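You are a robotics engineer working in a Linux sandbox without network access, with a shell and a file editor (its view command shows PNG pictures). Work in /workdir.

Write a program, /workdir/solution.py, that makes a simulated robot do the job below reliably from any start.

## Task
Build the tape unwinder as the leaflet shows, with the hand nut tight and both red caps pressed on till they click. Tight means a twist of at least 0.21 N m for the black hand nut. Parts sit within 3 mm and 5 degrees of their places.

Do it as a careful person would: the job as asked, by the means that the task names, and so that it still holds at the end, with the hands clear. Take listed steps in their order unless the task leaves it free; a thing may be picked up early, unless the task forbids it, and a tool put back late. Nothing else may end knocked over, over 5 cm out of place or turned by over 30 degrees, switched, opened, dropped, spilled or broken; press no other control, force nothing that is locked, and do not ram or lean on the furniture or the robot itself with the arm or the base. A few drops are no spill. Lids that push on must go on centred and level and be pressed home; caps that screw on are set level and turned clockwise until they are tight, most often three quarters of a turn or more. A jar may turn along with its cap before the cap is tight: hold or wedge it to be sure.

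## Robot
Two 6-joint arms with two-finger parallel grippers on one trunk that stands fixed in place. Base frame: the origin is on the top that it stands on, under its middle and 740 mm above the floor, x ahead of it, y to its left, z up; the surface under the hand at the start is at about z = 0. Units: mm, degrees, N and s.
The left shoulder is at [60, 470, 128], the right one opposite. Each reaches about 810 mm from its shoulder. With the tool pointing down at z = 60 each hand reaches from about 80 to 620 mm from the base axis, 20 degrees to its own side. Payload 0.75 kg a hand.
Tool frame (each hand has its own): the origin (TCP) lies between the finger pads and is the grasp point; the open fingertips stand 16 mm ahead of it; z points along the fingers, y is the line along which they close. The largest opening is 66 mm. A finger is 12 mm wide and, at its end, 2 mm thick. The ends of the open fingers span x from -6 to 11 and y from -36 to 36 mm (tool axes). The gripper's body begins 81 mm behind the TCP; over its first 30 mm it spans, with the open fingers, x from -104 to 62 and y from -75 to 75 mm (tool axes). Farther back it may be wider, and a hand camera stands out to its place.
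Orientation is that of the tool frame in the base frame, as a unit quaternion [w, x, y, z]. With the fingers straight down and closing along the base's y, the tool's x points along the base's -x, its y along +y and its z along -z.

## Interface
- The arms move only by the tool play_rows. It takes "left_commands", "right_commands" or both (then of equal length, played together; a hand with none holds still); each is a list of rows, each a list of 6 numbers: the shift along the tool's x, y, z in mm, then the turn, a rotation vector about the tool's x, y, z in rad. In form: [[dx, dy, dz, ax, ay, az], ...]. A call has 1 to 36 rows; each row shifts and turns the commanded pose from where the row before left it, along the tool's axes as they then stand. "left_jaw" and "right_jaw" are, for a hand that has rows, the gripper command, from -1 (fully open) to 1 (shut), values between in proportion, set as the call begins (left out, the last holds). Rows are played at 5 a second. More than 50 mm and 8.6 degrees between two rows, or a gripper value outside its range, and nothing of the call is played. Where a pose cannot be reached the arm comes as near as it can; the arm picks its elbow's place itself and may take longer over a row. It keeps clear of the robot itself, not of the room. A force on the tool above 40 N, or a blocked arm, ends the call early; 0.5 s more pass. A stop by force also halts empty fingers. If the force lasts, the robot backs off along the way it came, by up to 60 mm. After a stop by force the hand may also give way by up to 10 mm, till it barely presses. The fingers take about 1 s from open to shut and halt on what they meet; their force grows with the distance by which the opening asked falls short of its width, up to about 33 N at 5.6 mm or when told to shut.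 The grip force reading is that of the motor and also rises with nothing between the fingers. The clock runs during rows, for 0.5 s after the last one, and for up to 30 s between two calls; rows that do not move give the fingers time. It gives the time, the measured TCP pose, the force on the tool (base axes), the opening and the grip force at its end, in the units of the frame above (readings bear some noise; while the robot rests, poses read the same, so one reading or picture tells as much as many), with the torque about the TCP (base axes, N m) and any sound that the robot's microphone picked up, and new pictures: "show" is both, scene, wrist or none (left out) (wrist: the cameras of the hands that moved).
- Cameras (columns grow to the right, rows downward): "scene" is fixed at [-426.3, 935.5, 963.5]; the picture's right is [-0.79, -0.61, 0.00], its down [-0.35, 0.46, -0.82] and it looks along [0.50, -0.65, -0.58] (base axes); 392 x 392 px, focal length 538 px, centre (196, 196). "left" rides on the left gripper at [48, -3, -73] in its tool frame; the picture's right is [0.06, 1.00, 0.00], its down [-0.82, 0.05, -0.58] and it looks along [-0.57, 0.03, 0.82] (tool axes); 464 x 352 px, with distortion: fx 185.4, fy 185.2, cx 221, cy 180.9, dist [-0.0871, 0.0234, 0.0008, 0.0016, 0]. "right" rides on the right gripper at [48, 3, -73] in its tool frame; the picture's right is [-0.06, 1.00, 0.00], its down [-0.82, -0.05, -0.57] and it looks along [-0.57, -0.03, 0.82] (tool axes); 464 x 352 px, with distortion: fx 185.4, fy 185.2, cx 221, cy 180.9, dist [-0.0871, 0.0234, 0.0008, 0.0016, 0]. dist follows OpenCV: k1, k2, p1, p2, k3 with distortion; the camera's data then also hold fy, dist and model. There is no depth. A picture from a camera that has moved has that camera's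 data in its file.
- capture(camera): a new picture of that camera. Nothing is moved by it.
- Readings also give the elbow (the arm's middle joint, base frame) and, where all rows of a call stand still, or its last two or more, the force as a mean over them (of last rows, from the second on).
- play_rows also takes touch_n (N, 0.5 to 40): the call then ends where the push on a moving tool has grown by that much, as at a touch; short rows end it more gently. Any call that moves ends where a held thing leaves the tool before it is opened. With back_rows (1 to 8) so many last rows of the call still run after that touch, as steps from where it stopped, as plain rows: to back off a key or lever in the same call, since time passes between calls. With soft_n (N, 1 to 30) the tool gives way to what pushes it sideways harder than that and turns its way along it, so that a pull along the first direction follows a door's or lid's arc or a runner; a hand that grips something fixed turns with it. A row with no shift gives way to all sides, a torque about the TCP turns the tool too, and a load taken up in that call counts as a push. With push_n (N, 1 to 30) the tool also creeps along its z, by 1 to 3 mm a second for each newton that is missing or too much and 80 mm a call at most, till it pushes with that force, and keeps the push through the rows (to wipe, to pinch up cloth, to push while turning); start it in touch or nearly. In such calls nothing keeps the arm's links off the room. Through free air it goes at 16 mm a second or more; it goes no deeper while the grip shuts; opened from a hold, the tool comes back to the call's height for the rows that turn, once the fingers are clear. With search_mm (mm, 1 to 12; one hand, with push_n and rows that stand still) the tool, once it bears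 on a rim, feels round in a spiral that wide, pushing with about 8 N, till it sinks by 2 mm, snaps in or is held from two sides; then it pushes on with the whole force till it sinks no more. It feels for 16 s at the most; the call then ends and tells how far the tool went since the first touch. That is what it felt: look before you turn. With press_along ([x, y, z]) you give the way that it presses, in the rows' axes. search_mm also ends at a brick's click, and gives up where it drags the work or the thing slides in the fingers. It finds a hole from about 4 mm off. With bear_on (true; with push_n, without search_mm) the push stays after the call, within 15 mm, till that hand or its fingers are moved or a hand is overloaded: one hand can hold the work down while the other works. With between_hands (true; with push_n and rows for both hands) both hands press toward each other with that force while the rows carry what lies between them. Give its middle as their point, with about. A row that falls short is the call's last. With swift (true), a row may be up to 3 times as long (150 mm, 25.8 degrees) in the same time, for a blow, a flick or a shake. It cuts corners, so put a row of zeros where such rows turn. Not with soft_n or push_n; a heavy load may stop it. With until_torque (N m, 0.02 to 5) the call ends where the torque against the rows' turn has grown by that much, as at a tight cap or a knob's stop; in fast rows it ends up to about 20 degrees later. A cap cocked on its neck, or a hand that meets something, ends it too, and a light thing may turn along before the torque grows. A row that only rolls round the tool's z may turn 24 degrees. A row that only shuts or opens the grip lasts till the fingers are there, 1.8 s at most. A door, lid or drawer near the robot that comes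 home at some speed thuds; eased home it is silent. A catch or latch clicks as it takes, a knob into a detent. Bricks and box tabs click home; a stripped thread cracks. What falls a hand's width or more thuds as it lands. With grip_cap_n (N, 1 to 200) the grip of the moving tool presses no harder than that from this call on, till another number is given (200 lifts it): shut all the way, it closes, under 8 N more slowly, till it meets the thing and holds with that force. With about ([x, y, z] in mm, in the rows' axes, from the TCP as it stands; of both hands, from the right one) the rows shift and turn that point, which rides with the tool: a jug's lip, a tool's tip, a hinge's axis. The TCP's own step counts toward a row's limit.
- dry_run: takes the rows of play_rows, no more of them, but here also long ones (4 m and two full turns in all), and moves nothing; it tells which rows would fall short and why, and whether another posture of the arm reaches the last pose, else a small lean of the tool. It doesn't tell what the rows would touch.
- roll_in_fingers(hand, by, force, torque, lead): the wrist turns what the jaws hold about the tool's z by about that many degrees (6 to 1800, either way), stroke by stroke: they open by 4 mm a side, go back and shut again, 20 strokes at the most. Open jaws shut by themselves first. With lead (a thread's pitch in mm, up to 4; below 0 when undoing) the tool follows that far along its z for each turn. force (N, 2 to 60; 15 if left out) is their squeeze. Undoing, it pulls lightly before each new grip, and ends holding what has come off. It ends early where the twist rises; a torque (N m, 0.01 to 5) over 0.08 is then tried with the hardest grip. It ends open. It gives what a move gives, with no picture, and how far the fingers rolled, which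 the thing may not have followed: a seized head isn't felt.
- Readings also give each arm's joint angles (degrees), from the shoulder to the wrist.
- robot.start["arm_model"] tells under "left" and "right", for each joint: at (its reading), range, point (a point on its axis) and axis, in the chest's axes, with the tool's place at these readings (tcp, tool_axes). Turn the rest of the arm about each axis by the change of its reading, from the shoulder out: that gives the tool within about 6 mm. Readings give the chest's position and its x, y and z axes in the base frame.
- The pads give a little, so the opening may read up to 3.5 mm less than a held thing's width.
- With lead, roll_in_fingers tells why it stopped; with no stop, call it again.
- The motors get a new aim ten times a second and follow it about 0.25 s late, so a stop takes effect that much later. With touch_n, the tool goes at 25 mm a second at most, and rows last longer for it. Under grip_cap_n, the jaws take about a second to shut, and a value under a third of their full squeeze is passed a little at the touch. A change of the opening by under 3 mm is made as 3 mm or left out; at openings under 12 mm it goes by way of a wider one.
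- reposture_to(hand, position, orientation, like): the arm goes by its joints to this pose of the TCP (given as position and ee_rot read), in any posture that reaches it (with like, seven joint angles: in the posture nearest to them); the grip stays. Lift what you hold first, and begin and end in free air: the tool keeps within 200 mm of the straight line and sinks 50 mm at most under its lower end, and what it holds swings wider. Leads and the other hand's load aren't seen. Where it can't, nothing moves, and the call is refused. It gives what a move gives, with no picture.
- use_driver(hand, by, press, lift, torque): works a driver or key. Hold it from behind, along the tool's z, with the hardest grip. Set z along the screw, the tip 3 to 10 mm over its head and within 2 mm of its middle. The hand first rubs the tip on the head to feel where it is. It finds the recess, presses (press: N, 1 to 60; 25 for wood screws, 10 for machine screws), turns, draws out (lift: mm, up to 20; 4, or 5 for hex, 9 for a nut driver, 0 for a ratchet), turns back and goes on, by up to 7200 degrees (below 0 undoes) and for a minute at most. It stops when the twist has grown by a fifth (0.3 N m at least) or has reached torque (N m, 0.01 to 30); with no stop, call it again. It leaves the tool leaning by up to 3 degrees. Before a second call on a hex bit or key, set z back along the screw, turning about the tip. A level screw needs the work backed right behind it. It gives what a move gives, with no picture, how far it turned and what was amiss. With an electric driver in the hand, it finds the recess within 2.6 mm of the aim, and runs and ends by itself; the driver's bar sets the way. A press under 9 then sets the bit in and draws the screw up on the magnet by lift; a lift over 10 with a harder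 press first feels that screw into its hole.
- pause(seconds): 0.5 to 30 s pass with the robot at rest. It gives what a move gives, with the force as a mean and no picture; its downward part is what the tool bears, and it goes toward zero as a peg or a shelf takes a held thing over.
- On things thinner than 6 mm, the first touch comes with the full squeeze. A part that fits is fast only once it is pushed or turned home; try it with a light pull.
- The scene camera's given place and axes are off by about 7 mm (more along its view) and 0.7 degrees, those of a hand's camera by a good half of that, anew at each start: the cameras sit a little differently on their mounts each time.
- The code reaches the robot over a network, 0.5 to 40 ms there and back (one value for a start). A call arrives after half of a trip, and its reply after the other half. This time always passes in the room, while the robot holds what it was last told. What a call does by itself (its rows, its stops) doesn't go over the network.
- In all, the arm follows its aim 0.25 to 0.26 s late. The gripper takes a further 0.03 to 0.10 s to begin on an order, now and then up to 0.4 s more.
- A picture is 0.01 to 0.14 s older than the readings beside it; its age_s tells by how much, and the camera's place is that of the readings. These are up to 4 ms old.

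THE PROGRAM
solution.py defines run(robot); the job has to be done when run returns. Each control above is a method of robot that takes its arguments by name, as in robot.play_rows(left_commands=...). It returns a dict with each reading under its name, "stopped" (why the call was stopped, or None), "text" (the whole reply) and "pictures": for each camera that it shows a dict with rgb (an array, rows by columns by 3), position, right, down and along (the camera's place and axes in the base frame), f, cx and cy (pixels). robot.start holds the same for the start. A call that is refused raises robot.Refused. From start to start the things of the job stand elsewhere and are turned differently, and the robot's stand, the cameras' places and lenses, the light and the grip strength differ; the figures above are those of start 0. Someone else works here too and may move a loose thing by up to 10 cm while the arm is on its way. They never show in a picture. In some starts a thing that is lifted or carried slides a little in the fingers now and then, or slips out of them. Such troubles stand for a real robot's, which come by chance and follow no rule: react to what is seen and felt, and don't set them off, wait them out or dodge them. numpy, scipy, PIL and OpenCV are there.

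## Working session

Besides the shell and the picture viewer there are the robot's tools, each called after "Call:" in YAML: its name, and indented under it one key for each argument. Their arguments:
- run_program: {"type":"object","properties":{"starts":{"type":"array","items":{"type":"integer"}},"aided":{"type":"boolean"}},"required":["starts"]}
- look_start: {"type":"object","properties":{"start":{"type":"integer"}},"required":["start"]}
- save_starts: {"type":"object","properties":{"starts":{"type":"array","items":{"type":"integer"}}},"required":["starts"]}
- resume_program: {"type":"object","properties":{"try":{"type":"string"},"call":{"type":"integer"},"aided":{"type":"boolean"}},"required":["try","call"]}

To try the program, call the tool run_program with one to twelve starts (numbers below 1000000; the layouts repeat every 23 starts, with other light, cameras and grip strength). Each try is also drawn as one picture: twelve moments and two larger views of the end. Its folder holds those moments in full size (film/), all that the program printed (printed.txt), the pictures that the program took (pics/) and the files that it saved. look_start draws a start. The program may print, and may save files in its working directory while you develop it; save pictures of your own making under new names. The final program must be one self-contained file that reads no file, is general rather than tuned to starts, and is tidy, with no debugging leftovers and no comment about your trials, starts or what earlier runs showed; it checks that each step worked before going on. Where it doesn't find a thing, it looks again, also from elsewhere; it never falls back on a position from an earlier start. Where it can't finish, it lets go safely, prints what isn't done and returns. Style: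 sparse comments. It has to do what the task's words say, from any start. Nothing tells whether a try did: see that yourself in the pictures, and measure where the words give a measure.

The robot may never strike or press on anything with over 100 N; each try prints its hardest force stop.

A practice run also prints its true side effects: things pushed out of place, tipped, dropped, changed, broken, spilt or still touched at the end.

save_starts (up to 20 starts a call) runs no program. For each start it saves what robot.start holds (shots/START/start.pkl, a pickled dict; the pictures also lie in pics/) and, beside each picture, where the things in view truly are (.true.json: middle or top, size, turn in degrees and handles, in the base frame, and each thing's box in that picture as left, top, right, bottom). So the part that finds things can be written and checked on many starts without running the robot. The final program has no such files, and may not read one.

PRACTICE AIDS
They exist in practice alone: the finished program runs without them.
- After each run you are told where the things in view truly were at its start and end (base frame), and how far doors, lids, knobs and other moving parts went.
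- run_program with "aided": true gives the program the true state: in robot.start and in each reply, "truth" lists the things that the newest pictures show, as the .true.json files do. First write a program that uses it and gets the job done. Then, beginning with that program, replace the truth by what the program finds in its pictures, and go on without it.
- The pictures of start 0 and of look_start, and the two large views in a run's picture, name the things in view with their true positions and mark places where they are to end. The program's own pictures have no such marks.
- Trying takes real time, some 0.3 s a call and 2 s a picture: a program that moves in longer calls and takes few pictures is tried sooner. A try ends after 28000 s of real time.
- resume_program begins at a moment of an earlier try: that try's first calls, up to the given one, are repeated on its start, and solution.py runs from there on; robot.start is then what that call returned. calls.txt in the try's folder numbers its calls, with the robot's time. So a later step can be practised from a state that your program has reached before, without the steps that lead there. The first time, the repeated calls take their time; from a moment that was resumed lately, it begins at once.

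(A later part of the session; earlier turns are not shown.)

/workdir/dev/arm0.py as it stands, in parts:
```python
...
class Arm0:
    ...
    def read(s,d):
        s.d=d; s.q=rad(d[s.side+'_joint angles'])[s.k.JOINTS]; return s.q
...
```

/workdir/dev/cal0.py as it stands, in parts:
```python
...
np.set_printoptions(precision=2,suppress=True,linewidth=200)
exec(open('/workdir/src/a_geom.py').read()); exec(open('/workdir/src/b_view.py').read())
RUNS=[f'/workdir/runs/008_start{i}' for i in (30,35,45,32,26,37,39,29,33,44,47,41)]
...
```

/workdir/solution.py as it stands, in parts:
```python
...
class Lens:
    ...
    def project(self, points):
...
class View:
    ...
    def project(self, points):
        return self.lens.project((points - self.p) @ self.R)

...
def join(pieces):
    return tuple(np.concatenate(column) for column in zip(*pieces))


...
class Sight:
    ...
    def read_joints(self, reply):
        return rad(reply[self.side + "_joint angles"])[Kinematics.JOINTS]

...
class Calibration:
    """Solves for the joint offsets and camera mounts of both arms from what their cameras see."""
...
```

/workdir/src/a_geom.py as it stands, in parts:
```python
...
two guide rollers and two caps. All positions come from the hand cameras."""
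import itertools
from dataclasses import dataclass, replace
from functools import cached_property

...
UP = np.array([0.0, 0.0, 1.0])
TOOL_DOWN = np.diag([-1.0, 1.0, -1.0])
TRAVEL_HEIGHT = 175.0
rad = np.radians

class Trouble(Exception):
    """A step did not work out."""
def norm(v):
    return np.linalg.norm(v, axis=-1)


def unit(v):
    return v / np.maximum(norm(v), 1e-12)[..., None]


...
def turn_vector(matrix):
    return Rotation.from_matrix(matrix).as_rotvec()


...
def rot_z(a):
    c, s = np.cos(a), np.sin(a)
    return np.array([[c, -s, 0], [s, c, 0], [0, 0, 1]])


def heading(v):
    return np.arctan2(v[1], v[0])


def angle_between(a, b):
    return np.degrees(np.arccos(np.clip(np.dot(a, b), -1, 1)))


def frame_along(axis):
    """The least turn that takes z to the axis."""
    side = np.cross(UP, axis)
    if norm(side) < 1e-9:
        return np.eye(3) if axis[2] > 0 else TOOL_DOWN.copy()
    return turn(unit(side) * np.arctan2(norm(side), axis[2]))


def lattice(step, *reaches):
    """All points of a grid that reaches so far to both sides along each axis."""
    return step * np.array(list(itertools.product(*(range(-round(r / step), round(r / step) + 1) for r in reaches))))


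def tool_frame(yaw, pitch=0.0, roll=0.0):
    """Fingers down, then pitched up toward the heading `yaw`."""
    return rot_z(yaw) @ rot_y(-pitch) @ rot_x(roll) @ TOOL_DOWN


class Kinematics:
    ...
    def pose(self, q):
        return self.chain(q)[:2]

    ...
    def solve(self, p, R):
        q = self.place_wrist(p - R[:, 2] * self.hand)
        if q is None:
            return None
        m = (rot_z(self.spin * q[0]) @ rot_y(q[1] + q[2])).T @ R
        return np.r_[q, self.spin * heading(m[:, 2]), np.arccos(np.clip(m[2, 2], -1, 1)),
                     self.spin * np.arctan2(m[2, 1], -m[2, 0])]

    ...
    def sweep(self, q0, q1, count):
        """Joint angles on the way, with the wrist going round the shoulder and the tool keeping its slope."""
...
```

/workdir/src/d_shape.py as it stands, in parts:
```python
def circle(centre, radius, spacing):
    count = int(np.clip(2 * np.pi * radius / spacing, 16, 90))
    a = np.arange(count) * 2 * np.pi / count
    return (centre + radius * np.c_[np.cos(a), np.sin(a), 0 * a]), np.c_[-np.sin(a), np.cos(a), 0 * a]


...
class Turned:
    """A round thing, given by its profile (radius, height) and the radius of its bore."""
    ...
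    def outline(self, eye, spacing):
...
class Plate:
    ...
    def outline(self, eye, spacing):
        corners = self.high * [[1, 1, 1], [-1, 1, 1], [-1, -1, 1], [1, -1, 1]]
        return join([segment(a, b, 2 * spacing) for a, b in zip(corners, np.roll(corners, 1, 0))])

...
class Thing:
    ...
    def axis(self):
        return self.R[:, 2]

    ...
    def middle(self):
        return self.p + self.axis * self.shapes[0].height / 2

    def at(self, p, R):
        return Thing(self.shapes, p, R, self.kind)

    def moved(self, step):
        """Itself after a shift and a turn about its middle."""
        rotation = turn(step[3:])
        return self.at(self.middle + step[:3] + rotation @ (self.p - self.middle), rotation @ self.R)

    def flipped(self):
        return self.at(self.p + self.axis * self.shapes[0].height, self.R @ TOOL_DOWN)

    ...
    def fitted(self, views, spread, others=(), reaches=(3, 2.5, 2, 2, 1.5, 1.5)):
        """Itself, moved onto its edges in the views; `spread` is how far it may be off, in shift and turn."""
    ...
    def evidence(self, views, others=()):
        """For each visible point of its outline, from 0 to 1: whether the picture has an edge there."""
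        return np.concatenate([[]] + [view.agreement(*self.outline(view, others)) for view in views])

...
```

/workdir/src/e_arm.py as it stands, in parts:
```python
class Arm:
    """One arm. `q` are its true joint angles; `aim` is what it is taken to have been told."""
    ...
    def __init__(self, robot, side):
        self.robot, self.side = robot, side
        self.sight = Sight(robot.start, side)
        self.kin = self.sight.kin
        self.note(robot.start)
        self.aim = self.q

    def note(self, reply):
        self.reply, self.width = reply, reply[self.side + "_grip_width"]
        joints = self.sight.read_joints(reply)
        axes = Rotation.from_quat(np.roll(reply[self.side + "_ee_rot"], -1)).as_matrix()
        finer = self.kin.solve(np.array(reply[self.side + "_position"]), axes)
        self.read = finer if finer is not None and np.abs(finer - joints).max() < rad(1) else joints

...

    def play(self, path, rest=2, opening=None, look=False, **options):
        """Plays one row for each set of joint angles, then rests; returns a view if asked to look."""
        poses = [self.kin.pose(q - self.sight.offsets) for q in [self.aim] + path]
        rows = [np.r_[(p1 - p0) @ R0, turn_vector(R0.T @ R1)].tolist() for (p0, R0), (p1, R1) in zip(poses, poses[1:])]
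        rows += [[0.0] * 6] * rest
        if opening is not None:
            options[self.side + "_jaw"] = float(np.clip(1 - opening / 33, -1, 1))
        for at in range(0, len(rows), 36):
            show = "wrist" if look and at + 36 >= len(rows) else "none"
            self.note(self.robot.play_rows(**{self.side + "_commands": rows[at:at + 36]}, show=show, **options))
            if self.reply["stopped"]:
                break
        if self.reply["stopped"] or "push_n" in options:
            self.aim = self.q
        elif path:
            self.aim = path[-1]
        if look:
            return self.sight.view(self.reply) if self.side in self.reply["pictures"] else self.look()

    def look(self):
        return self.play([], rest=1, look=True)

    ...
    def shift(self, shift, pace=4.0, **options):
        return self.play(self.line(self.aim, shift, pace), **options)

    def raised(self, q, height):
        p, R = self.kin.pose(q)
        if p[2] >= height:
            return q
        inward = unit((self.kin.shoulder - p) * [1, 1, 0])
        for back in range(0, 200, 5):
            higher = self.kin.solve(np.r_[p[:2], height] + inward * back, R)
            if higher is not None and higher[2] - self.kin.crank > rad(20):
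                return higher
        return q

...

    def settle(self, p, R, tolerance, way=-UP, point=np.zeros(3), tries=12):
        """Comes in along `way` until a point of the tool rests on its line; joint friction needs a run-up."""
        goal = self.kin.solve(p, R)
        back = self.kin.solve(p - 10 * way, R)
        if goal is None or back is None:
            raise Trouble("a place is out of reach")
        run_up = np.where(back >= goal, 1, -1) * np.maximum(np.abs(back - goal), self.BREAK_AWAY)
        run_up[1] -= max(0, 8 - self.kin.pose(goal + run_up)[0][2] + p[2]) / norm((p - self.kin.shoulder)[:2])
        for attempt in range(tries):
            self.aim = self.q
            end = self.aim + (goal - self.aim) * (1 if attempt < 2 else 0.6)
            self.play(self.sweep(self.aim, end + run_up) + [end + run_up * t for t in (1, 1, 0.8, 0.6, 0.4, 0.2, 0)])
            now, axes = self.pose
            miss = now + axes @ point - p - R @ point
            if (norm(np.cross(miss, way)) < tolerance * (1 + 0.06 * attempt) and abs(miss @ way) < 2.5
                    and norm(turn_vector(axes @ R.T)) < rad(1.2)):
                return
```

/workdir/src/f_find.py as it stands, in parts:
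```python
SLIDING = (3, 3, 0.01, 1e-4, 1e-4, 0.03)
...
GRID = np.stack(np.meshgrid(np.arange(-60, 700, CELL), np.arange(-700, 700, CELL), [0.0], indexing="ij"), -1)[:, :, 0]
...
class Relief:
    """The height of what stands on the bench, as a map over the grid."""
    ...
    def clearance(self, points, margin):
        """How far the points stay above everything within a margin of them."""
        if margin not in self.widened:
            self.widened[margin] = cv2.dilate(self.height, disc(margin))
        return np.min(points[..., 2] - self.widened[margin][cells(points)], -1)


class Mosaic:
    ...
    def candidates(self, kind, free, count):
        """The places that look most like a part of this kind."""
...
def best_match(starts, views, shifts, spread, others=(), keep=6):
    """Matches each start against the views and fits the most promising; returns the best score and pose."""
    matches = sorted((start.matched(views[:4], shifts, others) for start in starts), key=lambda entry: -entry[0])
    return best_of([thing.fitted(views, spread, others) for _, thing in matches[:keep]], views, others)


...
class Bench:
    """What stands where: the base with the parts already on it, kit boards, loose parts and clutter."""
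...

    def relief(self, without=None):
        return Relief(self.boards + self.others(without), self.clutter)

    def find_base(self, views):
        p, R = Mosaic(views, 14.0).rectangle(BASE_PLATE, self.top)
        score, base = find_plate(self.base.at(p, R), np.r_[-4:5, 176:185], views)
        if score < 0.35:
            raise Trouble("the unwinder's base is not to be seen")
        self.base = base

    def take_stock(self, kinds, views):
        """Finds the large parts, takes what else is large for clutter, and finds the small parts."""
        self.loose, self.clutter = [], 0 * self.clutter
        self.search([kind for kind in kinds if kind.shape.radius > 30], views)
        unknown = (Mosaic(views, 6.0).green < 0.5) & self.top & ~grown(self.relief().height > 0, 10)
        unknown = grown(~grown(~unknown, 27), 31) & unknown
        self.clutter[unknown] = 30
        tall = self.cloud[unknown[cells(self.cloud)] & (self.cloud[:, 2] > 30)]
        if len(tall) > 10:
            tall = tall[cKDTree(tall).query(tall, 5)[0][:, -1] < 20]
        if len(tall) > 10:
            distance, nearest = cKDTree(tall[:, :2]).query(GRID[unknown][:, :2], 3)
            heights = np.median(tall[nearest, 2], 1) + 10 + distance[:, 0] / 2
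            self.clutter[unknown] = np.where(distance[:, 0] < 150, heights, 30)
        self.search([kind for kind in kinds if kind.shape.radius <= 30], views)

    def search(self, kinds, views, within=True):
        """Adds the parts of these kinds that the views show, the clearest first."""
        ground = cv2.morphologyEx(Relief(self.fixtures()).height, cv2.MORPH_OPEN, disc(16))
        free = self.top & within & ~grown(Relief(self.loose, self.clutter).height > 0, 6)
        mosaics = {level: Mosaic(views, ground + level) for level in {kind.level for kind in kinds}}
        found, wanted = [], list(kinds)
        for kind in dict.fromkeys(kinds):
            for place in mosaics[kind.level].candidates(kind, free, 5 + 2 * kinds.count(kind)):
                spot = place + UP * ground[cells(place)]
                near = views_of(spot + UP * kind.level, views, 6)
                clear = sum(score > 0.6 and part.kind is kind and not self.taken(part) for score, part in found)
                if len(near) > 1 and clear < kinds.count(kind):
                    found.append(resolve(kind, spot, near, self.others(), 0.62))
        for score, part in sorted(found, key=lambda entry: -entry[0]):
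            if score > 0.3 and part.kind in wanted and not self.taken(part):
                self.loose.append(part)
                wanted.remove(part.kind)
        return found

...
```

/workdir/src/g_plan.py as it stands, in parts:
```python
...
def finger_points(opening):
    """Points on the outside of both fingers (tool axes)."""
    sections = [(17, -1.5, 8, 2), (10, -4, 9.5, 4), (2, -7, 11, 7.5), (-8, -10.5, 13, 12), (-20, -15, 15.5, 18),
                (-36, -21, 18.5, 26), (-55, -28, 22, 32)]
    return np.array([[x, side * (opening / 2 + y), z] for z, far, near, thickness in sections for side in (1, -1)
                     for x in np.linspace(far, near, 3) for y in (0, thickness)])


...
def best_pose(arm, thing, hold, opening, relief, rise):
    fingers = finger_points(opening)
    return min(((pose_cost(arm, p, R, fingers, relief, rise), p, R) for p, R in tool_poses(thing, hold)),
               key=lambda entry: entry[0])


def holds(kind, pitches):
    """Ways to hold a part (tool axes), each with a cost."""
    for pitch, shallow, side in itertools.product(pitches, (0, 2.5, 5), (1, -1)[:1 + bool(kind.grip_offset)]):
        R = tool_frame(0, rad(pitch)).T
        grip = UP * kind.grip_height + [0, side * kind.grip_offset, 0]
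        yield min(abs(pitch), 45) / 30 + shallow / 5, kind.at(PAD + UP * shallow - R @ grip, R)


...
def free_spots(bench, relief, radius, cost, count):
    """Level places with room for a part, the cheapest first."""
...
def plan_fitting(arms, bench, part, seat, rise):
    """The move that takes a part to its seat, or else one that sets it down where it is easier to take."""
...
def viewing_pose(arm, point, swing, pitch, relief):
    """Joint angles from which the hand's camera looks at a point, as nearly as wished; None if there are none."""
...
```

```bash
cd /workdir && python3 - <<'E'
s=open('src/e_arm.py').read()
s=s.replace('''        self.kin = self.sight.kin
        self.note(robot.start)
''','''        self.kin = self.sight.kin
        self.held, self.heard, self.parked = None, "", False
        self.note(robot.start)
''')
s=s.replace('''        joints = self.sight.read_joints(reply)
''','''        self.force = np.array(reply.get(self.side + "_mean force", reply[self.side + "_wrist_force"]))
        self.twist = reply[self.side + "_moment"][2]
        self.heard += str(reply.get("heard") or "")
        joints = self.sight.read_joints(reply)
''')
s=s.replace('''    def play(self, path''','''    def where(self, point):
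        p, R = self.pose
        return p + R @ point

    def play(self, path''')
s=s.replace('''            self.aim = path[-1]
        if look:''','''            self.aim = path[-1]
        if self.held and self.width < self.held.kind.grip_width - 6:
            name, self.held = self.held.kind.name, None
            raise Trouble(f"the {name} slipped out of the fingers")
        if look:''')
a=s.index("    def raised("); b=s.index("    def settle(")
s=s[:a]+'''    def open(self, opening):
        self.held = None
        self.play([], rest=3, opening=opening)

    def roll(self, degrees, **options):
        count = int(np.ceil(abs(degrees) / 23))
        self.play([self.aim + [0, 0, 0, 0, 0, self.kin.spin * rad(degrees) * (i + 1) / count] for i in range(count)],
                  **options)

    def station(self, radius, azimuth, height, yaw=0, pitch=0, roll=0):
        """Joint angles for a place round the shoulder; angles count toward the other arm."""
        inward = -np.sign(self.kin.shoulder[1])
        p = self.kin.shoulder * [1, 1, 0] + rot_z(inward * rad(azimuth)) @ [radius, 0, height]
        return self.kin.solve(p, tool_frame(inward * rad(azimuth + yaw), rad(pitch), rad(roll)))

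    def raised(self, q, height, radius):
        """The same pose, but at least so high, and drawn in to the radius or as far as it takes."""
        p, R = self.kin.pose(q)
        outward = (p - self.kin.shoulder) * [1, 1, 0]
        if p[2] >= height and norm(outward) <= radius:
            return q
        for back in max(0, norm(outward) - radius) + np.arange(0, 200, 5):
            higher = self.kin.solve(np.r_[p[:2], max(p[2], height)] - unit(outward) * back, R)
            if higher is not None and higher[2] - self.kin.crank > rad(20):
                return higher
        return q

'''+s[b:]
s=s.replace('''            now, axes = self.pose
            miss = now + axes @ point - p - R @ point
''','''            miss = self.where(point) - p - R @ point
''').replace("norm(turn_vector(axes @ R.T))","norm(turn_vector(self.pose[1] @ R.T))")
s+='''
    def lower(self, point, target, way=-UP):
        """Takes a point of the tool along `way` to the target, or until it bears on something; returns the gap left."""
        expected = np.inf
        for _ in range(30):
            miss = target - self.where(point)
            gap, push = miss @ way, -self.force @ way
            if gap < 0.7 or push > 22 or (push > 12 and gap > expected):
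                break
            step, aside = min(8, gap + 1.5), miss - gap * way
            self.shift(way * step + unit(aside) * np.clip(0.7 * (norm(aside) - 0.4), 0, 3), pace=2, rest=3)
            expected = gap - step / 4
        return gap

    def ease(self, way=-UP):
        push = -self.force @ way
        if push > 9:
            self.shift(-way * (push - 5) * 0.8, pace=2)

    def lift(self, point, height):
        """Goes straight up until a point of the tool is about so high."""
        for _ in range(4):
            short = height - self.where(point)[2]
            if short > 3:
                self.shift(UP * (short + 4), pace=7)
'''
open('src/e_arm.py','w').write(s)
s=open('src/a_geom.py').read()
s=s.replace("TRAVEL_HEIGHT = 175.0\n","")
open('src/a_geom.py','w').write(s)
s=open('src/d_shape.py').read()
s=s.replace('''    def flipped(self):''','''    def carried(self, p, R):
        """From the axes of a tool at this pose into those of the room."""
        return self.at(p + R @ self.p, R @ self.R)

    def relative(self, p, R):
        return self.carried(-p @ R, R.T)

    def flipped(self):''')
open('src/d_shape.py','w').write(s)
s=open('src/f_find.py').read()
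s=s.replace('''    def take_stock(''','''    def track_base(self, views, others=()):
        """Follows the base where it has been nudged; tells whether it is still about there."""
        base = self.base.fitted(views, (0.7, 0.7, 0.01, 1e-4, 1e-4, 0.006), others, (2.5, 2, 1.5, 1.5))
        score = base.score(views, others)
        starts = [base.at(base.p, base.R @ rot_z(yaw)) for yaw in rad(np.arange(-6, 7, 1.5))]
        far_score, far = best_match(starts, views, lattice(1.0, 12, 12, 0), SLIDING, others, keep=2)
        if max(score, far_score) < 0.33:
            return False
        self.base = far if far_score > score + 0.08 else base
        return True

    def on_pin(self, pin, height):
        return self.base.p + self.base.R @ np.r_[pin.foot[:2], height]

    def take_stock(''')
s=s.replace("def search(self, kinds, views, within=True):","def search(self, kinds, views, within=True, hints=()):")
s=s.replace("for place in mosaics[kind.level].candidates(kind, free, 5 + 2 * kinds.count(kind)):","for place in [*hints, *mosaics[kind.level].candidates(kind, free, 5 + 2 * kinds.count(kind))]:")
open('src/f_find.py','w').write(s)
E
cat > src/h_job.py <<'E'


@dataclass
class Step:
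    kind: Kind
    pin: Turned
    seat: float  # the height of its foot when it is home
    rest: float  # and when it is merely put on

    @property
    def top(self):
        return self.pin.foot[2] + self.pin.height


STEPS = [Step(CORK, SPINDLE, 16, 16), Step(BLUE, SPINDLE, 28, 28), Step(ROLL, SPINDLE, 32, 32),
         Step(BLACK, SPINDLE, 57, 57), Step(SPACER, SPINDLE, 82, 82), Step(NUT, SPINDLE, 94, 101),
         *(Step(ROLLER, post, 16, 16) for post in POSTS), *(Step(CAP, post, 48.5, 50) for post in POSTS)]

# Stations for the hand cameras: radius, azimuth, height, yaw, pitch, roll.
CALIBRATING = [(330, 20, 210, 25, 25, 0), (440, 45, 190, -45, 20, 12), (300, 65, 230, -50, 30, -15),
               (400, 68, 170, -25, 10, 15), (450, 20, 180, 50, 15, -10), (230, 35, 170, 0, 15, 10)]
SURVEYING = [(200, -15, 200, 0, -8, 0), (210, 40, 200, 0, -10, 0), (210, 92, 200, -10, -8, 0),
             (350, 80, 200, -15, -10, 0), (350, 45, 200, 15, -10, 0), (340, 0, 200, -10, -10, 0),
             (470, -5, 200, 0, -5, 0), (460, 28, 200, -15, -5, 0), (470, 52, 200, 10, -5, 0), (540, 60, 200, 0, 12, 0)]
PARKING = (260, 0, 260)


class Job:
    def __init__(self, robot):
        self.arms = [Arm(robot, side) for side in ("left", "right")]
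        self.steps, self.bench, self.surveys, self.up_to_date = list(STEPS), None, 0, False

    def nearest_arm(self, point):
        return min(self.arms, key=lambda arm: norm(arm.kin.shoulder - point))

    def go(self, arm, goal, **options):
        """Goes up, across and down to the goal, no higher than it takes."""
        for other in self.arms:
            if other is not arm:
                self.park(other)
        arm.parked, arm.aim = False, arm.q
        relief = self.bench.relief(floor=40) if self.bench else Relief([])
        points = [finger_points(arm.width), finger_points(options.get("opening", arm.width)), BODY]
        if arm.held:
            points.append(arm.held.p + arm.held.shapes[0].outline(np.zeros(3), 6)[0] @ arm.held.R.T)
        points = np.vstack(points)
        for height, radius in ((0, np.inf), (100, np.inf), (140, np.inf), (180, np.inf), (180, 400), (230, 400)):
            up, over = arm.raised(arm.aim, height, radius), arm.raised(goal, height, radius)
            path = arm.sweep(up, over)
            if all(relief.clearance(p + points @ R.T, 20) > 12 for p, R in map(arm.kin.pose, [up] + path)):
                break
        if up is not arm.aim:
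            path = arm.sweep(arm.aim, up, pace=25) + [up] + path
        if over is not goal:
            path += [over] + arm.sweep(over, goal, pace=25)
        view = arm.play(path, **options)
        if norm(arm.pose[0] - arm.kin.pose(goal)[0]) > 35:
            raise Trouble(f"the {arm.side} arm was held up on its way")
        return view

    def park(self, arm):
        if not arm.parked:
            arm.parked = True
            self.go(arm, arm.station(*PARKING))
            arm.parked = True

    def survey(self):
        """Looks the whole bench over, each time from somewhat different places."""
        stations = np.array(SURVEYING if self.bench else CALIBRATING + SURVEYING, float)
        stations += np.array([(0, 0, 0, 0, 0, 0), (-20, -8, 0, 25, 0, 0), (-10, 5, 10, -25, 0, 0)])[self.surveys % 3]
        self.surveys += 1
        views, replies = [], []
        for arm in self.arms:
            for station in stations:
                views.append(self.go(arm, arm.station(*station), opening=66, look=True))
                replies.append(arm.reply)
        if self.bench:
            self.bench.find_base(views)
        else:
            calibration = Calibration([arm.sight for arm in self.arms], replies)
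            self.bench, views = Bench(calibration), calibration.views
        self.bench.take_stock([step.kind for step in self.steps], views)
        self.up_to_date = True

    def look_at(self, point, angles):
        arm, relief = self.nearest_arm(point), self.bench.relief()
        poses = [viewing_pose(arm, point, swing, pitch, relief) for swing, pitch in angles]
        poses = [q for q in poses if q is not None]
        if poses and abs(poses[-1][5] - arm.q[5]) < abs(poses[0][5] - arm.q[5]):
            poses.reverse()
        return [self.go(arm, q, opening=66, look=True) for q in poses]

    def locate(self, kind, seat):
        """Looks closely at a part of this kind, following it if it has been moved; returns it with the views."""
        for _ in range(4):
            guess = min((part for part in self.bench.loose if part.kind is kind),
                        key=lambda part: norm(part.p - seat), default=None)
            if guess is None:
                break
            try:
                views = self.look_at(guess.middle, [(-65, 0), (0, 15), (65, 0)])
            finally:
                self.bench.loose.remove(guess)
            self.bench.search([kind], views, norm((GRID - guess.middle)[..., :2]) < 150, [guess.middle * [1, 1, 0]])
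            for part in self.bench.loose:
                if part.kind is kind and norm(part.middle - guess.middle) < 20:
                    return part, views
        self.up_to_date = False
        raise Trouble(f"the {kind.name} was not found")

    def pick(self, move, views):
        arm, part, kind, (p, R) = move.arm, move.part, move.part.kind, move.pose
        way = unit(R[:, 1] * R[2, 1] - UP)
        self.go(arm, arm.kin.solve(p - 34 * way, R), opening=kind.opening)
        arm.settle(p - 20 * way, R, 1.0, way, PAD)
        view = arm.look()
        score, seen = best_match([part], [view], lattice(1.0, 8, 8, 0), (1, 1, 0.3, 0.01, 0.01, 0.01), [self.bench.base])
        if score < 0.55 * part.score(views, [self.bench.base]) or norm(seen.middle - part.middle) > 3:
            raise Trouble(f"the {kind.name} has been moved")
        if arm.lower(PAD, p + R @ PAD, way) > 4:
            raise Trouble(f"the fingers did not get round the {kind.name}")
        arm.play([], rest=5, opening=0)
        if abs(arm.width - kind.grip_width) > 4:
            arm.open(min(66, max(kind.opening, arm.width + 10)))
            raise Trouble(f"the {kind.name} was not gripped")
        arm.held = seen.relative(*arm.pose)
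        arm.held.p[1] += move.hold.middle[1] - arm.held.middle[1]
        self.bench.loose = [other for other in self.bench.loose if norm(other.middle - part.middle) > 1]
        self.feel_out(arm, arm.shift(UP * 30, pace=6, look=True))

    def feel_out(self, arm, view):
        """Finds how the part sits in the fingers, where it may have slid."""
        seen_by_tool = copy.copy(view)
        seen_by_tool.p, seen_by_tool.R = arm.sight.mount
        views, others = [seen_by_tool], [self.bench.base.relative(*view.tool)]
        held = arm.held.fitted(views, (0.8, 0.4, 0.6, 0.015, 0.02, 0.015), others)
        starts = [held.moved(np.r_[0, 0, 0, 0, tilt, 0]) for tilt in rad(np.arange(-24, 25, 4))]
        score, slid = best_match(starts, views, lattice(1.0, 7, 0, 8), (2, 0.4, 2, 0.03, 0.1, 0.03), others, keep=4)
        arm.held = slid if score > held.score(views, others) + 0.06 else held

    def bring(self, arm, goal, rise):
        """Carries the held part to above its goal; returns the tool's axes there."""
        cost, p, R = best_pose(arm, goal, arm.held, goal.kind.release, self.bench.relief(), rise)
        if cost == np.inf:
            raise Trouble(f"the {goal.kind.name} is not held so that it can be put there")
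        self.go(arm, arm.raised(arm.kin.solve(p + UP * rise, R), p[2] + rise + 12, np.inf))
        return R

    def release(self, arm, clear_height):
        arm.ease()
        arm.open(arm.held.kind.release)
        arm.lift(SHUT_TIPS, clear_height)

    def set_down(self, arm, goal):
        R = self.bring(arm, goal, 35)
        self.feel_out(arm, arm.look())
        R = frame_along(goal.axis) @ frame_along(R @ arm.held.axis).T @ R if goal.axis[2] > 0.5 else R
        arm.settle(goal.middle + UP * 12 - R @ arm.held.middle, R, 2.0, tries=3)
        arm.lower(arm.held.middle, goal.middle - UP * 1.5)
        self.release(arm, goal.middle[2] + 40)
        self.bench.loose.append(goal)

    def align(self, arm, step, R, nudge):
        """Holds the part upright just over its pin."""
        for attempt in range(4):
            view = arm.look()
            self.feel_out(arm, view)
            if not self.bench.track_base([view], [arm.held.carried(*view.tool)]):
                self.up_to_date = False
                raise Trouble("the base has been moved")
            part, target = arm.held.carried(*arm.pose), self.bench.on_pin(step.pin, step.top + 4) + nudge
            if attempt and norm((part.p - target)[:2]) < 0.7 and angle_between(part.axis, UP) < 2.5:
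                return
            R = frame_along(R @ arm.held.axis).T @ R
            arm.settle(target - R @ arm.held.p, R, 0.4, point=arm.held.p)

    def put_on(self, arm, step):
        goal = step.kind.at(self.bench.on_pin(step.pin, step.rest), np.eye(3))
        R = self.bring(arm, goal, step.top + 10 - step.rest)
        for nudge in ((0, 0), (0.7, 0), (-0.7, 0), (0, 0.7), (0, -0.7)):
            self.align(arm, step, R, R @ [*nudge, 0] * [1, 1, 0])
            gap = arm.lower(arm.held.p, self.bench.on_pin(step.pin, step.rest))
            if gap > 2.5:
                self.feel_out(arm, arm.look())
                gap = arm.where(arm.held.p)[2] - step.rest
            if gap < 4:
                return self.release(arm, max(step.top, step.rest + step.kind.shape.height) + 15)
            arm.lift(arm.held.p, step.top + 10)
        raise Trouble(f"the {step.kind.name} does not go on")

    def inspect(self, step):
        """The part as it sits on its pin; None if it is not there."""
        kind, bench = step.kind, self.bench
        expected = kind.at(bench.on_pin(step.pin, step.rest), np.eye(3))
        bench.loose.append(expected)
        try:
            views = self.look_at(expected.middle, [(-55, 10), (55, 10)])
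        finally:
            bench.loose.remove(expected)
        if not bench.track_base(views, [expected]):
            self.up_to_date = False
            raise Trouble("the base has been moved")
        home = kind.at(bench.on_pin(step.pin, step.seat), np.eye(3))
        starts = [home.at(home.p + UP * rise, home.R) for rise in np.arange(0, step.top - step.seat + 4, 5)]
        score, part = best_match(starts, views, lattice(0.8, 0.8, 0.8, 2.4), (1, 1, 2, 0.03, 0.03, 0.01), [bench.base], 3)
        return part if score > 0.4 else None

    def over_pin(self, step, point, height, opening, tolerance):
        """Holds a point of the empty, upright tool over a pin; returns the arm."""
        target = self.bench.on_pin(step.pin, height)
        arm = self.nearest_arm(target)
        R = tool_frame(heading(target - arm.kin.shoulder))
        q = arm.kin.solve(target + UP * 10 - R @ point, R)
        if q is None:
            raise Trouble(f"the {step.kind.name} is out of reach")
        self.go(arm, q, opening=opening)
        arm.settle(target - R @ point, R, tolerance, point=point)
        return arm

    def tighten(self, step, nut):
        """Runs the nut down stroke by stroke, then twists it until the wrist feels it tight."""
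        tips, height = UP * 17, nut.p[2] + 4
        arm = self.over_pin(step, tips, nut.p[2] + 24, 44, 0.6)
        arm.lower(tips, self.bench.on_pin(step.pin, height))
        idle = []
        try:
            for _ in range(16):
                arm.roll(-150 - np.degrees(arm.kin.spin * arm.q[5]))
                idle.append(abs(arm.twist))
                miss = self.bench.on_pin(step.pin, height) - arm.where(tips)
                if norm(miss) > 1.5:
                    arm.shift(0.8 * miss, pace=2)
                arm.play([], rest=3, opening=0, grip_cap_n=12)
                if abs(arm.width - NUT.grip_width) > 4:
                    raise Trouble("the hand nut was not gripped")
                arm.roll(300, until_torque=0.1)
                if arm.reply["stopped"] and self.twist_tight(arm, np.median(idle)):
                    return True
                arm.open(42)
                height = max(step.seat + 4, height - 1)
            return False
        finally:
            arm.play([], rest=3, opening=44, grip_cap_n=200)
            arm.lift(tips, step.top + 25)

    @staticmethod
    def twist_tight(arm, friction):
        arm.play([], rest=3, opening=0, grip_cap_n=200)
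        recent = [0, 0]
        while np.degrees(arm.kin.spin * arm.q[5]) < 155 and len(recent) < 70:
            arm.roll(5)
            recent.append(arm.twist - friction)
            if min(recent[-2:]) > 0.32:
                return True
        return False

    def press(self, step, cap):
        """Presses the cap with the shut fingertips, harder each time, until it clicks."""
        top = cap.p[2] + CAP.shape.height
        arm = self.over_pin(step, SHUT_TIPS, top + 6, 0, 0.7)
        arm.lower(SHUT_TIPS, self.bench.on_pin(step.pin, top))
        for force in (12, 18, 24, 30):
            arm.play([], rest=8, push_n=force)
            if self.clicked():
                break
        arm.lift(SHUT_TIPS, top + 25)
        return self.clicked()

    def clicked(self):
        return any(max(arm.heard.rfind("snap"), arm.heard.rfind("click")) > arm.heard.rfind("pop") for arm in self.arms)

    def let_go(self):
        """Sets down whatever a hand still holds."""
        for arm in self.arms:
            if arm.held:
                kind, here = arm.held.kind, arm.pose[0]
                spots = free_spots(self.bench, self.bench.relief(), kind.shape.radius,
                                   lambda spots: norm(spots - here) + norm(spots - arm.kin.shoulder) * 1.2, 6)
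                for spot in spots:
                    if arm.held:
                        with suppress(Trouble):
                            self.set_down(arm, kind.at(spot, np.eye(3)))
            if arm.held:
                arm.lower(arm.held.middle, arm.where(arm.held.middle) * [1, 1, 0])
                self.release(arm, 150)

    def fit(self, step):
        """Goes on looking and acting until the part is seen to be home and, where it has to be, fast."""
        kind, handled, fast, reason = step.kind, False, False, "it did not stay in its place"
        fasten = {NUT: self.tighten, CAP: self.press}.get(kind)
        for arm in self.arms:
            arm.heard = ""
        for _ in range(14):
            try:
                if not self.up_to_date:
                    self.survey()
                part = self.inspect(step) if handled else None
                off = None if part is None else part.p - self.bench.on_pin(step.pin, step.seat)
                on = part is not None and norm(off[:2]) < 2 and angle_between(part.axis, UP) < 4
                if on and abs(off[2]) < 2 and (fast or not fasten):
                    foot = np.r_[step.pin.foot[:2], step.seat]
                    self.bench.base.shapes.append(Turned(kind.shape.profile, kind.shape.bore, foot, kind.shape.blind))
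                    return
                if on and fasten and part.p[2] < step.rest + 4:
                    fast = fasten(step, part)
                    continue
                seat = kind.at(self.bench.on_pin(step.pin, step.rest), np.eye(3))
                part, views = (part, []) if part else self.locate(kind, seat.p)
                move = plan_fitting(self.arms, self.bench, part, seat, step.top + 10 - step.rest)
                self.pick(move, views)
                fast = False
                if move.goal is seat:
                    handled = True
                    self.put_on(move.arm, step)
                else:
                    self.set_down(move.arm, move.goal)
            except Trouble as trouble:
                reason = trouble
                self.let_go()
        raise Trouble(f"{kind.name}: {reason}")


def run(robot):
    job = Job(robot)
    try:
        while job.steps:
            job.fit(job.steps[0])
            job.steps.pop(0)
    except (Trouble, robot.Refused) as trouble:
        print(f"Stopped at the {trouble}. Not done:", ", ".join(step.kind.name for step in job.steps))
    for action in (job.let_go, *(partial(job.park, arm) for arm in job.arms)):
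        with suppress(Trouble, robot.Refused):
            action()
E
python3 - <<'E'
s=open('/workdir/src/a_geom.py').read()
s=s.replace("import itertools\n","import copy\nimport itertools\nfrom contextlib import suppress\n").replace("import cached_property","import cached_property, partial")
open('/workdir/src/a_geom.py','w').write(s)
s=open('/workdir/src/f_find.py').read()
s=s.replace('''    def relief(self, without=None):
        return Relief(self.boards + self.others(without), self.clutter)''','''    def relief(self, without=None, floor=0):
        return Relief(self.boards + self.others(without), np.maximum(self.clutter, floor))''')
open('/workdir/src/f_find.py','w').write(s)
s=open('/workdir/src/h_job.py').read()
s=s.replace('''    def go(self, arm, goal, **options):
        """Goes up, across and down to the goal, no higher than it takes."""
        for other in self.arms:
            if other is not arm:
                self.park(other)
        arm.parked''','''    def go(self, arm, goal, **options):
        for other in self.arms:
            if other is not arm:
                self.park(other)
        return self.travel(arm, goal, **options)

    def travel(self, arm, goal, **options):
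        """Goes up, across and down to the goal, no higher than it takes."""
        arm.parked''')
s=s.replace('''            arm.parked = True
            self.go(arm, arm.station(*PARKING))
''','''            self.travel(arm, arm.station(*PARKING))
''')
open('/workdir/src/h_job.py','w').write(s)
E
cat > dev/hooks.py <<'E'


# ---- development only ----
import pickle, time, traceback, functools, os
np.set_printoptions(precision=2, suppress=True, linewidth=220)
LOG = open('log.txt', 'w'); DEV = type('D', (), dict(n=0, t=0, pics=0, depth=0, truth=[], job=None, t0=time.time()))
def say(*a): print(f'{DEV.n:4d}', ' ' * DEV.depth, *a, file=LOG, flush=True)
class Logged:
    def __init__(s, r):
        s.r = r; s.start = r.start; s.Refused = r.Refused; s.f = open('log.pkl', 'wb'); s.put('start', {}, r.start)
    def put(s, n, k, d):
        pickle.dump((n, k, d), s.f); s.f.flush()
    def __getattr__(s, n):
        f = getattr(s.r, n)
        def g(**k):
            try: d = f(**k)
            except s.Refused as e: say('REFUSED', e); raise
            DEV.n += 1; DEV.t = d['time']; s.put(n, k, d)
            if d.get('pictures') and 'truth' in d: DEV.truth = d['truth']
            if d.get('stopped') and 'torque grew' not in d['stopped']: say('STOPPED', d['stopped'])
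            if d.get('heard'): say('HEARD', d['heard'])
            return d
        return g
TRUE = {CORK: 'cork brake ring', BLUE: 'blue flange', ROLL: 'film roll', BLACK: 'black flange', SPACER: 'spacer collar', NUT: 'black hand nut', ROLLER: 'guide roller', CAP: 'post cap'}
def true_of(kind): return [(t['centre'], t['tilt']) for t in DEV.truth if t['name'] == TRUE[kind]] or ''
def snap(v, things, name, at=None):
    im = cv2.resize(v.rgb, None, fx=3, fy=3, interpolation=cv2.INTER_CUBIC)
    for t in things:
        for u in v.project(t.outline(v, [o for o in things if o is not t])[0]): cv2.circle(im, tuple(((u * 3 + 1) * 16).astype(int)), 14, (255, 0, 255), -1, cv2.LINE_AA, 4)
    cv2.imwrite(f'v{DEV.n:03d}_{name}.jpg', im[::-1, ::-1, ::-1])
def brief(t): return 'None' if t is None else f'{t.middle} tilt {angle_between(t.axis, UP):.1f}'
def hook(cls, name, before=None, after=None):
    f = getattr(cls, name); static = isinstance(cls.__dict__[name], staticmethod)
    @functools.wraps(f)
    def g(*a, **k):
        c = before(*a, **k) if before else None
        DEV.depth += 1
        try: r = f(*a, **k)
        except Trouble as e:
            if not getattr(e, 'said', 0): say('TROUBLE in', name, e); e.said = 1
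            raise
        finally: DEV.depth -= 1
        if after: after(c, r, *a, **k)
        return r
    setattr(cls, name, staticmethod(g) if static else g)
def keep(j, step):
    say('=====', step.kind.name, f't={DEV.t:.0f} real={time.time() - DEV.t0:.0f} cpu={time.process_time():.0f}')
    if j.bench:
        b = j.bench
        pickle.dump(dict(left=len(j.steps), top=b.top, clutter=b.clutter, cloud=b.cloud, base=(b.base.p, b.base.R), boards=[(x.p, x.R) for x in b.boards], loose=[(x.kind.name, x.p, x.R) for x in b.loose],
                         arms=[(a.sight.offsets, a.sight.mount, a.sight.stated_mount, a.parked) for a in j.arms], model={k: a.robot.start[k] for k in ('arm_model',) for a in j.arms}), open(f'state{DEV.n:03d}.pkl', 'wb'))
hook(Job, 'fit', keep)
hook(Job, 'survey', None, lambda c, r, j: say('survey: base', j.bench.base.p, f'{np.degrees(heading(j.bench.base.R[:, 0])):.1f} boards {len(j.bench.boards)};', '; '.join(f'{p.kind.name} {p.middle.round().astype(int)} {angle_between(p.axis, UP):.0f}' for p in j.bench.loose)))
def a_search(c, r, b, kinds, views, *x):
    say('search', ' '.join(f"{p.kind.name.split()[-1] if len(kinds) > 1 else ''}{'*' if p in b.loose else ''}{s:.2f}" for s, p in r), *([brief(p) for s, p in r if p in b.loose] + [true_of(kinds[0])] if len(kinds) == 1 else []))
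    if len(views) < 5 and views: snap(views[1], [p for s, p in r if p in b.loose], 'see')
hook(Bench, 'search', None, a_search)
hook(Job, 'pick', lambda j, m, v: say('pick', m.arm.side, f'cost {m.cost:.1f} hold pitch {angle_between(m.hold.axis, -UP):.0f} tool tilt {angle_between(m.pose[1][:, 2], -UP):.0f}', 'hold', m.hold.p, 'goal', m.goal.p), lambda c, r, j, m, v: say('width', m.arm.width))
def a_feel(c, r, j, arm, view):
    h = arm.held; w = h.carried(*view.tool)
    say('hold', h.p, h.axis, 'moved', h.p - c.p, f'{angle_between(h.axis, c.axis):.1f} score {c.carried(*view.tool).score([view], [j.bench.base]):.2f}>{w.score([view], [j.bench.base]):.2f}', true_of(h.kind)); snap(view, [w, j.bench.base], 'held')
hook(Job, 'feel_out', lambda j, arm, v: arm.held, a_feel)
hook(Bench, 'track_base', lambda b, v, o=(): b.base, lambda c, r, b, v, o=(): say('base', r, (b.base.p - c.p)[:2], f'{np.degrees(heading((c.R.T @ b.base.R)[:, 0])):.2f} score {b.base.score(v, o):.2f} n {len(b.base.evidence(v, o))}'))
hook(Arm, 'settle', lambda a, *x, **k: DEV.n, lambda c, r, a, p, R, tol, way=-UP, point=np.zeros(3), **k: say('settle', DEV.n - c, 'miss', a.where(point) - p - R @ point, f'{np.degrees(norm(turn_vector(a.pose[1] @ R.T))):.1f}'))
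TRACE = []
def a_shift(c, r, a, *x, **k): TRACE.append((a.pose, a.force))
hook(Arm, 'shift', None, a_shift)
hook(Arm, 'lower', lambda *a, **k: TRACE.clear(), lambda c, r, a, point, target, way=-UP: say(f'lower gap {r:.1f}:', ' '.join('{2:.0f}({0:.1f},{1:.1f})f{3:.0f}'.format(*(p + R @ point - target), -f @ way) for (p, R), f in TRACE)))
hook(Arm, 'roll', None, lambda c, r, a, d, **k: say(f'roll {d:.0f} q {np.degrees(a.q[5]):.0f} M {a.twist} w {a.width} at', a.pose[0] - DEV.job.bench.on_pin(SPINDLE, 0), 'stop' if a.reply['stopped'] else ''))
def a_look(c, r, j, *a): DEV.views = r
hook(Job, 'look_at', None, a_look)
def a_insp(c, r, j, step):
    b = j.bench; say('inspect', None if r is None else (r.p - b.on_pin(step.pin, step.seat), f'tilt {angle_between(r.axis, UP):.1f} score {r.score(DEV.views, [b.base]):.2f}'), true_of(step.kind))
    for i, v in enumerate(DEV.views): snap(v, [b.base] + ([r] if r else []), f'insp{i}')
hook(Job, 'inspect', None, a_insp)
for name in ('tighten', 'press', 'set_down', 'put_on', 'locate', 'travel', 'align', 'bring'): hook(Job, name, None, (lambda name: lambda c, r, *a, **k: say(name, '->', r) if name in ('tighten', 'press', 'set_down') else None)(name))
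_init = Job.__init__
def init(j, robot): _init(j, robot); DEV.job = j
Job.__init__ = init
_run = run
def run(robot):
    try: _run(Logged(robot))
    except Exception: say(traceback.format_exc()); raise
    say('END', f't={DEV.t:.0f} real={time.time() - DEV.t0:.0f} cpu={time.process_time():.0f} left', len(DEV.job.steps))
E
cat > dev/build.sh <<'E'
cd /workdir; if [ "$1" = final ]; then cat src/*.py > solution.py; else cat src/*.py dev/hooks.py "$@" > solution.py; fi; python3 -m py_compile solution.py && python3 -m pyflakes solution.py 2>/dev/null | head; wc -l solution.py
E
bash dev/build.sh
```

```text
1611 solution.py
```

Call:
run_program:
  starts: [0]
  aided: true

```text
start 0: the program ran to its end; ended at 1010 s after 311 calls; force stops 0; side effects: none; picture: runs/014_start0/film.png
truly, at the start (base frame, mm): unwinder base middle [303.0, -33.0, 55.0], turned -91.0 degrees; cork brake ring middle [381.0, 412.0, 6.0], turned 128.0 degrees; blue flange middle [236.0, 400.0, 20.0], turned -143.0 degrees; film roll middle [411.0, 318.0, 23.0], turned -89.0 degrees; black flange middle [451.0, -424.0, 21.0], turned -16.0 degrees; spacer collar middle [410.0, -139.0, 6.0], turned 92.0 degrees; guide roller middle [212.0, -189.0, 16.0], turned -40.0 degrees; guide roller middle [284.0, -219.0, 20.0], turned 3.0 degrees; black hand nut middle [272.0, -307.0, 17.0], turned -179.0 degrees; post cap middle [220.0, -464.0, 16.0], turned -3.0 degrees; post cap middle [276.0, -451.0, 16.0], turned -77.0 degrees; roller kit board middle [329.0, -367.0, 4.0], turned -77.0 degrees; flange kit board middle [349.0, 247.0, 4.0], turned -89.0 degrees; anti-static t-shirt middle [602.0, 372.0, 44.0], its own corners (two of the hem, then the upper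 outer ends) [[508.0, 364.0, 4.0], [613.0, 392.0, 2.0], [521.0, 243.0, 12.0], [532.0, 432.0, 1.0]], the middle of its top edge [712.0, 340.0, 5.0], 12% lying open
truly, at the end (base frame, mm): unwinder base middle [303.0, -33.0, 55.0], turned -91.0 degrees; cork brake ring middle [305.0, 7.0, 22.0], turned 143.0 degrees; blue flange middle [151.0, 312.0, 14.0], turned -104.0 degrees; film roll middle [411.0, 318.0, 23.0], turned -89.0 degrees; black flange middle [451.0, -424.0, 21.0], turned -16.0 degrees; spacer collar middle [410.0, -139.0, 6.0], turned 92.0 degrees; guide roller middle [212.0, -189.0, 16.0], turned -40.0 degrees; guide roller middle [284.0, -219.0, 20.0], turned 3.0 degrees; black hand nut middle [272.0, -307.0, 17.0], turned -179.0 degrees; post cap middle [220.0, -464.0, 16.0], turned -3.0 degrees; post cap middle [276.0, -451.0, 16.0], turned -77.0 degrees; roller kit board middle [329.0, -367.0, 4.0], turned -77.0 degrees; flange kit board middle [349.0, 247.0, 4.0], turned -89.0 degrees; anti-static t-shirt middle [602.0, 372.0, 44.0], its own corners (two of the hem, then the upper outer ends) [[508.0, 364.0, 4.0], [613.0, 392.0, 2.0], [521.0, 243.0, 12.0], [532.0, 432.0, 1.0]], the middle of its top edge [712.0, 340.0, 5.0], 12% lying open
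Stopped at the blue flange: the blue flange was not found. Not done: blue flange, film roll, black flange, spacer collar, hand nut, guide roller, guide roller, red cap, red cap
```

```bash
cd /workdir && cut -c1-260 runs/014_start0/log.txt | head -60
```

```text
   0  ===== cork ring t=0 real=0 cpu=0
  34    search flange*0.67 roll*0.78 flange0.18 flange*0.69
  34    search ring*0.69 collar*0.74 nut*0.63 roller*0.71 roller*0.63 cap*0.54 cap*0.56
  34   survey: base [300.48 -32.91   0.  ] -90.9 boards 2; film roll [408 318  23] 0; black flange [ 449 -424   22] 0; blue flange [232 400  18] 7; spacer collar [ 407 -139    7] 0; guide roller [ 209 -190   16] 0; cork ring [378 412   5] 0; hand nut [ 269 -30
  38    search *0.66 [378.06 412.32   5.32] tilt 0.0 [([381.0, 412.0, 6.0], 0)]
  38   pick left cost 0.2 hold pitch 0 tool tilt 0 hold [ 2.  0. 20.] goal [301.09   7.09  16.  ]
  41    settle 2 miss [0.61 0.84 0.45] 0.3
  45    lower gap -1.3: 12(0.7,0.8)f4 4(-0.5,0.4)f4 -1(-0.8,0.5)f4
  47    hold [ 0.9   0.19 18.58] [ 0.02  0.   -1.  ] moved [-1.02  0.2   0.02] 0.4 score 0.20>0.67 [([376.0, 413.0, 27.0], 2)]
  47   width 44.5
  49     hold [ 0.91  0.05 18.69] [ 0.01  0.   -1.  ] moved [ 0.01 -0.14  0.12] 0.3 score 0.65>0.66 [([308.0, 7.0, 140.0], 2)]
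  49     base True [-0.31  0.14] -0.25 score 0.60 n 118
  51     settle 2 miss [-0.1   0.14 -1.28] 0.3
  52     hold [ 0.92  0.05 18.72] [ 0.01  0.   -1.  ] moved [ 0.01 -0.    0.03] 0.1 score 0.64>0.64 [([305.0, 8.0, 120.0], 1)]
  52     base True [0.04 0.32] -0.06 score 0.65 n 123
  67    lower gap -0.9: 91(1.0,-0.8)f2 82(0.7,-0.2)f2 78(0.7,-0.8)f2 68(-0.1,0.2)f1 63(-0.2,-0.1)f2 57(-0.1,-0.3)f2 53(0.3,-0.9)f3 46(0.0,-0.6)f3 41(0.4,-1.0)f4 31(-0.0,-0.5)f4 23(0.2,-0.7)f3 16(0.5,-1.2)f4 9(0.4,-1.3)f3 1(0.2,-1.2)f4 -1(0.2,-1.1)f10
  73    base True [ 0.22 -0.34] -0.07 score 0.48 n 527
  73   inspect (array([-0.02, -0.04, -0.65]), 'tilt 0.6 score 0.69') [([305.0, 7.0, 22.0], 0)]
  73  ===== blue flange t=198 real=222 cpu=24
  76    search *0.57 0.57 0.07 0.08 0.06 [232.65 399.68  18.14] tilt 6.3 [([236.0, 400.0, 20.0], 7)]
  76   pick left cost 0.6 hold pitch 0 tool tilt 6 hold [ 2.  0. 30.] goal [301.3    7.21  28.  ]
  79    settle 2 miss [-0.86  0.43 -1.47] 0.3
  83    lower gap -1.0: 11(0.3,0.2)f4 4(0.3,0.1)f5 -1(1.1,-0.3)f5
  85    hold [ 1.81  0.3  28.56] [ 0.01 -0.02 -1.  ] moved [-0.41  0.19 -0.57] 0.4 score 0.30>0.48 [([233.0, 401.0, 43.0], 6)]
  85   width 25.0
  87     hold [ 1.86  0.28 28.55] [ 0.01 -0.02 -1.  ] moved [ 0.04 -0.02 -0.  ] 0.1 score 0.50>0.50 [([307.0, 9.0, 149.0], 1)]
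  87     base False [0. 0.] -0.00 score 0.00 n 0
  87     TROUBLE in align the base has been moved
  89    hold [ 1.87  0.29 28.55] [ 0.01 -0.01 -1.  ] moved [ 0.01  0.01 -0.01] 0.2 score 0.44>0.44 [([154.0, 306.0, 66.0], 1)]
  90    settle 1 miss [-0.28 -1.71 -0.57] 0.4
  92    lower gap -0.3: 5(-0.7,-0.8)f4 -0(0.9,-1.0)f14
  95   set_down -> None
 116    search flange*0.65 roll*0.76 flange*0.66
 116    search collar*0.71 nut*0.61 roller*0.69 roller*0.63 cap*0.50 cap*0.50 cap0.21 cap0.30 cap0.18
 116   survey: base [300.6  -33.28  -0.  ] -91.1 boards 2; film roll [407 318  22] 0; black flange [ 449 -424   22] 0; blue flange [147 311  11] 0; spacer collar [ 407 -139    7] 0; guide roller [ 209 -190   15] 0; guide roller [ 282 -219   20] 18; hand nut [ 
 119    base True [0.19 0.21] -0.15 score 0.49 n 446
 119   inspect None [([150.0, 311.0, 14.0], 0)]
 121      TROUBLE in travel the left arm was held up on its way
 123    base True [-0.19  0.09] -0.05 score 0.48 n 471
 123   inspect None [([150.0, 311.0, 14.0], 0)]
 123    TROUBLE in locate the blue flange was not found
 144    search flange*0.71 roll*0.76 flange*0.72
 144    search collar*0.69 nut0.57 nut0.24 nut0.27 nut*0.58 nut0.31 nut0.23 roller*0.68 roller*0.70 cap0.53 cap0.26 cap*0.58 cap*0.55 cap0.25 cap0.23
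 144   survey: base [300.65 -33.2   -0.  ] -90.9 boards 2; film roll [408 318  23] 0; black flange [ 449 -424   22] 0; blue flange [147 311  11] 0; guide roller [ 282 -219   20] 20; spacer collar [ 407 -139    7] 0; guide roller [ 209 -190   16] 0; hand nut [ 
 147    base True [-0.03  0.22] -0.30 score 0.48 n 455
 147   inspect None [([150.0, 311.0, 14.0], 0)]
 150    search *0.56 0.56 [147.1  310.31  11.31] tilt 0.0 [([150.0, 311.0, 14.0], 0)]
 150   pick left cost 0.0 hold pitch 0 tool tilt 0 hold [ 2.  0. 30.] goal [301.44   7.01  28.  ]
 153    settle 2 miss [ 0.15  0.23 -0.15] 0.3
 157    lower gap -1.7: 11(0.5,0.9)f4 4(0.8,0.3)f4 -2(0.6,0.3)f4
 159    hold [ 1.68  0.06 26.97] [ 0.01 -0.   -1.  ] moved [-0.19 -0.03 -0.45] 0.6 score 0.40>0.49 [([149.0, 315.0, 39.0], 1)]
 159   width 25.0
 161     hold [ 1.69  0.07 27.02] [ 0.02 -0.   -1.  ] moved [0.01 0.01 0.04] 0.2 score 0.50>0.51 [([307.0, 4.0, 151.0], 0)]
 161     base False [0. 0.] 0.00 score 0.00 n 0
 161     TROUBLE in align the base has been moved
 163    hold [ 1.69  0.04 27.05] [ 0.01 -0.   -1.  ] moved [-0.   -0.03  0.03] 0.2 score 0.47>0.47 [([155.0, 308.0, 63.0], 0)]
 165    settle 2 miss [ 0.35 -0.09 -0.11] 0.3
 167    lower gap -0.2: 5(0.5,0.3)f4 -0(0.6,-0.3)f15
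 170   set_down -> None
 191    search flange*0.69 roll*0.76 flange*0.62
```

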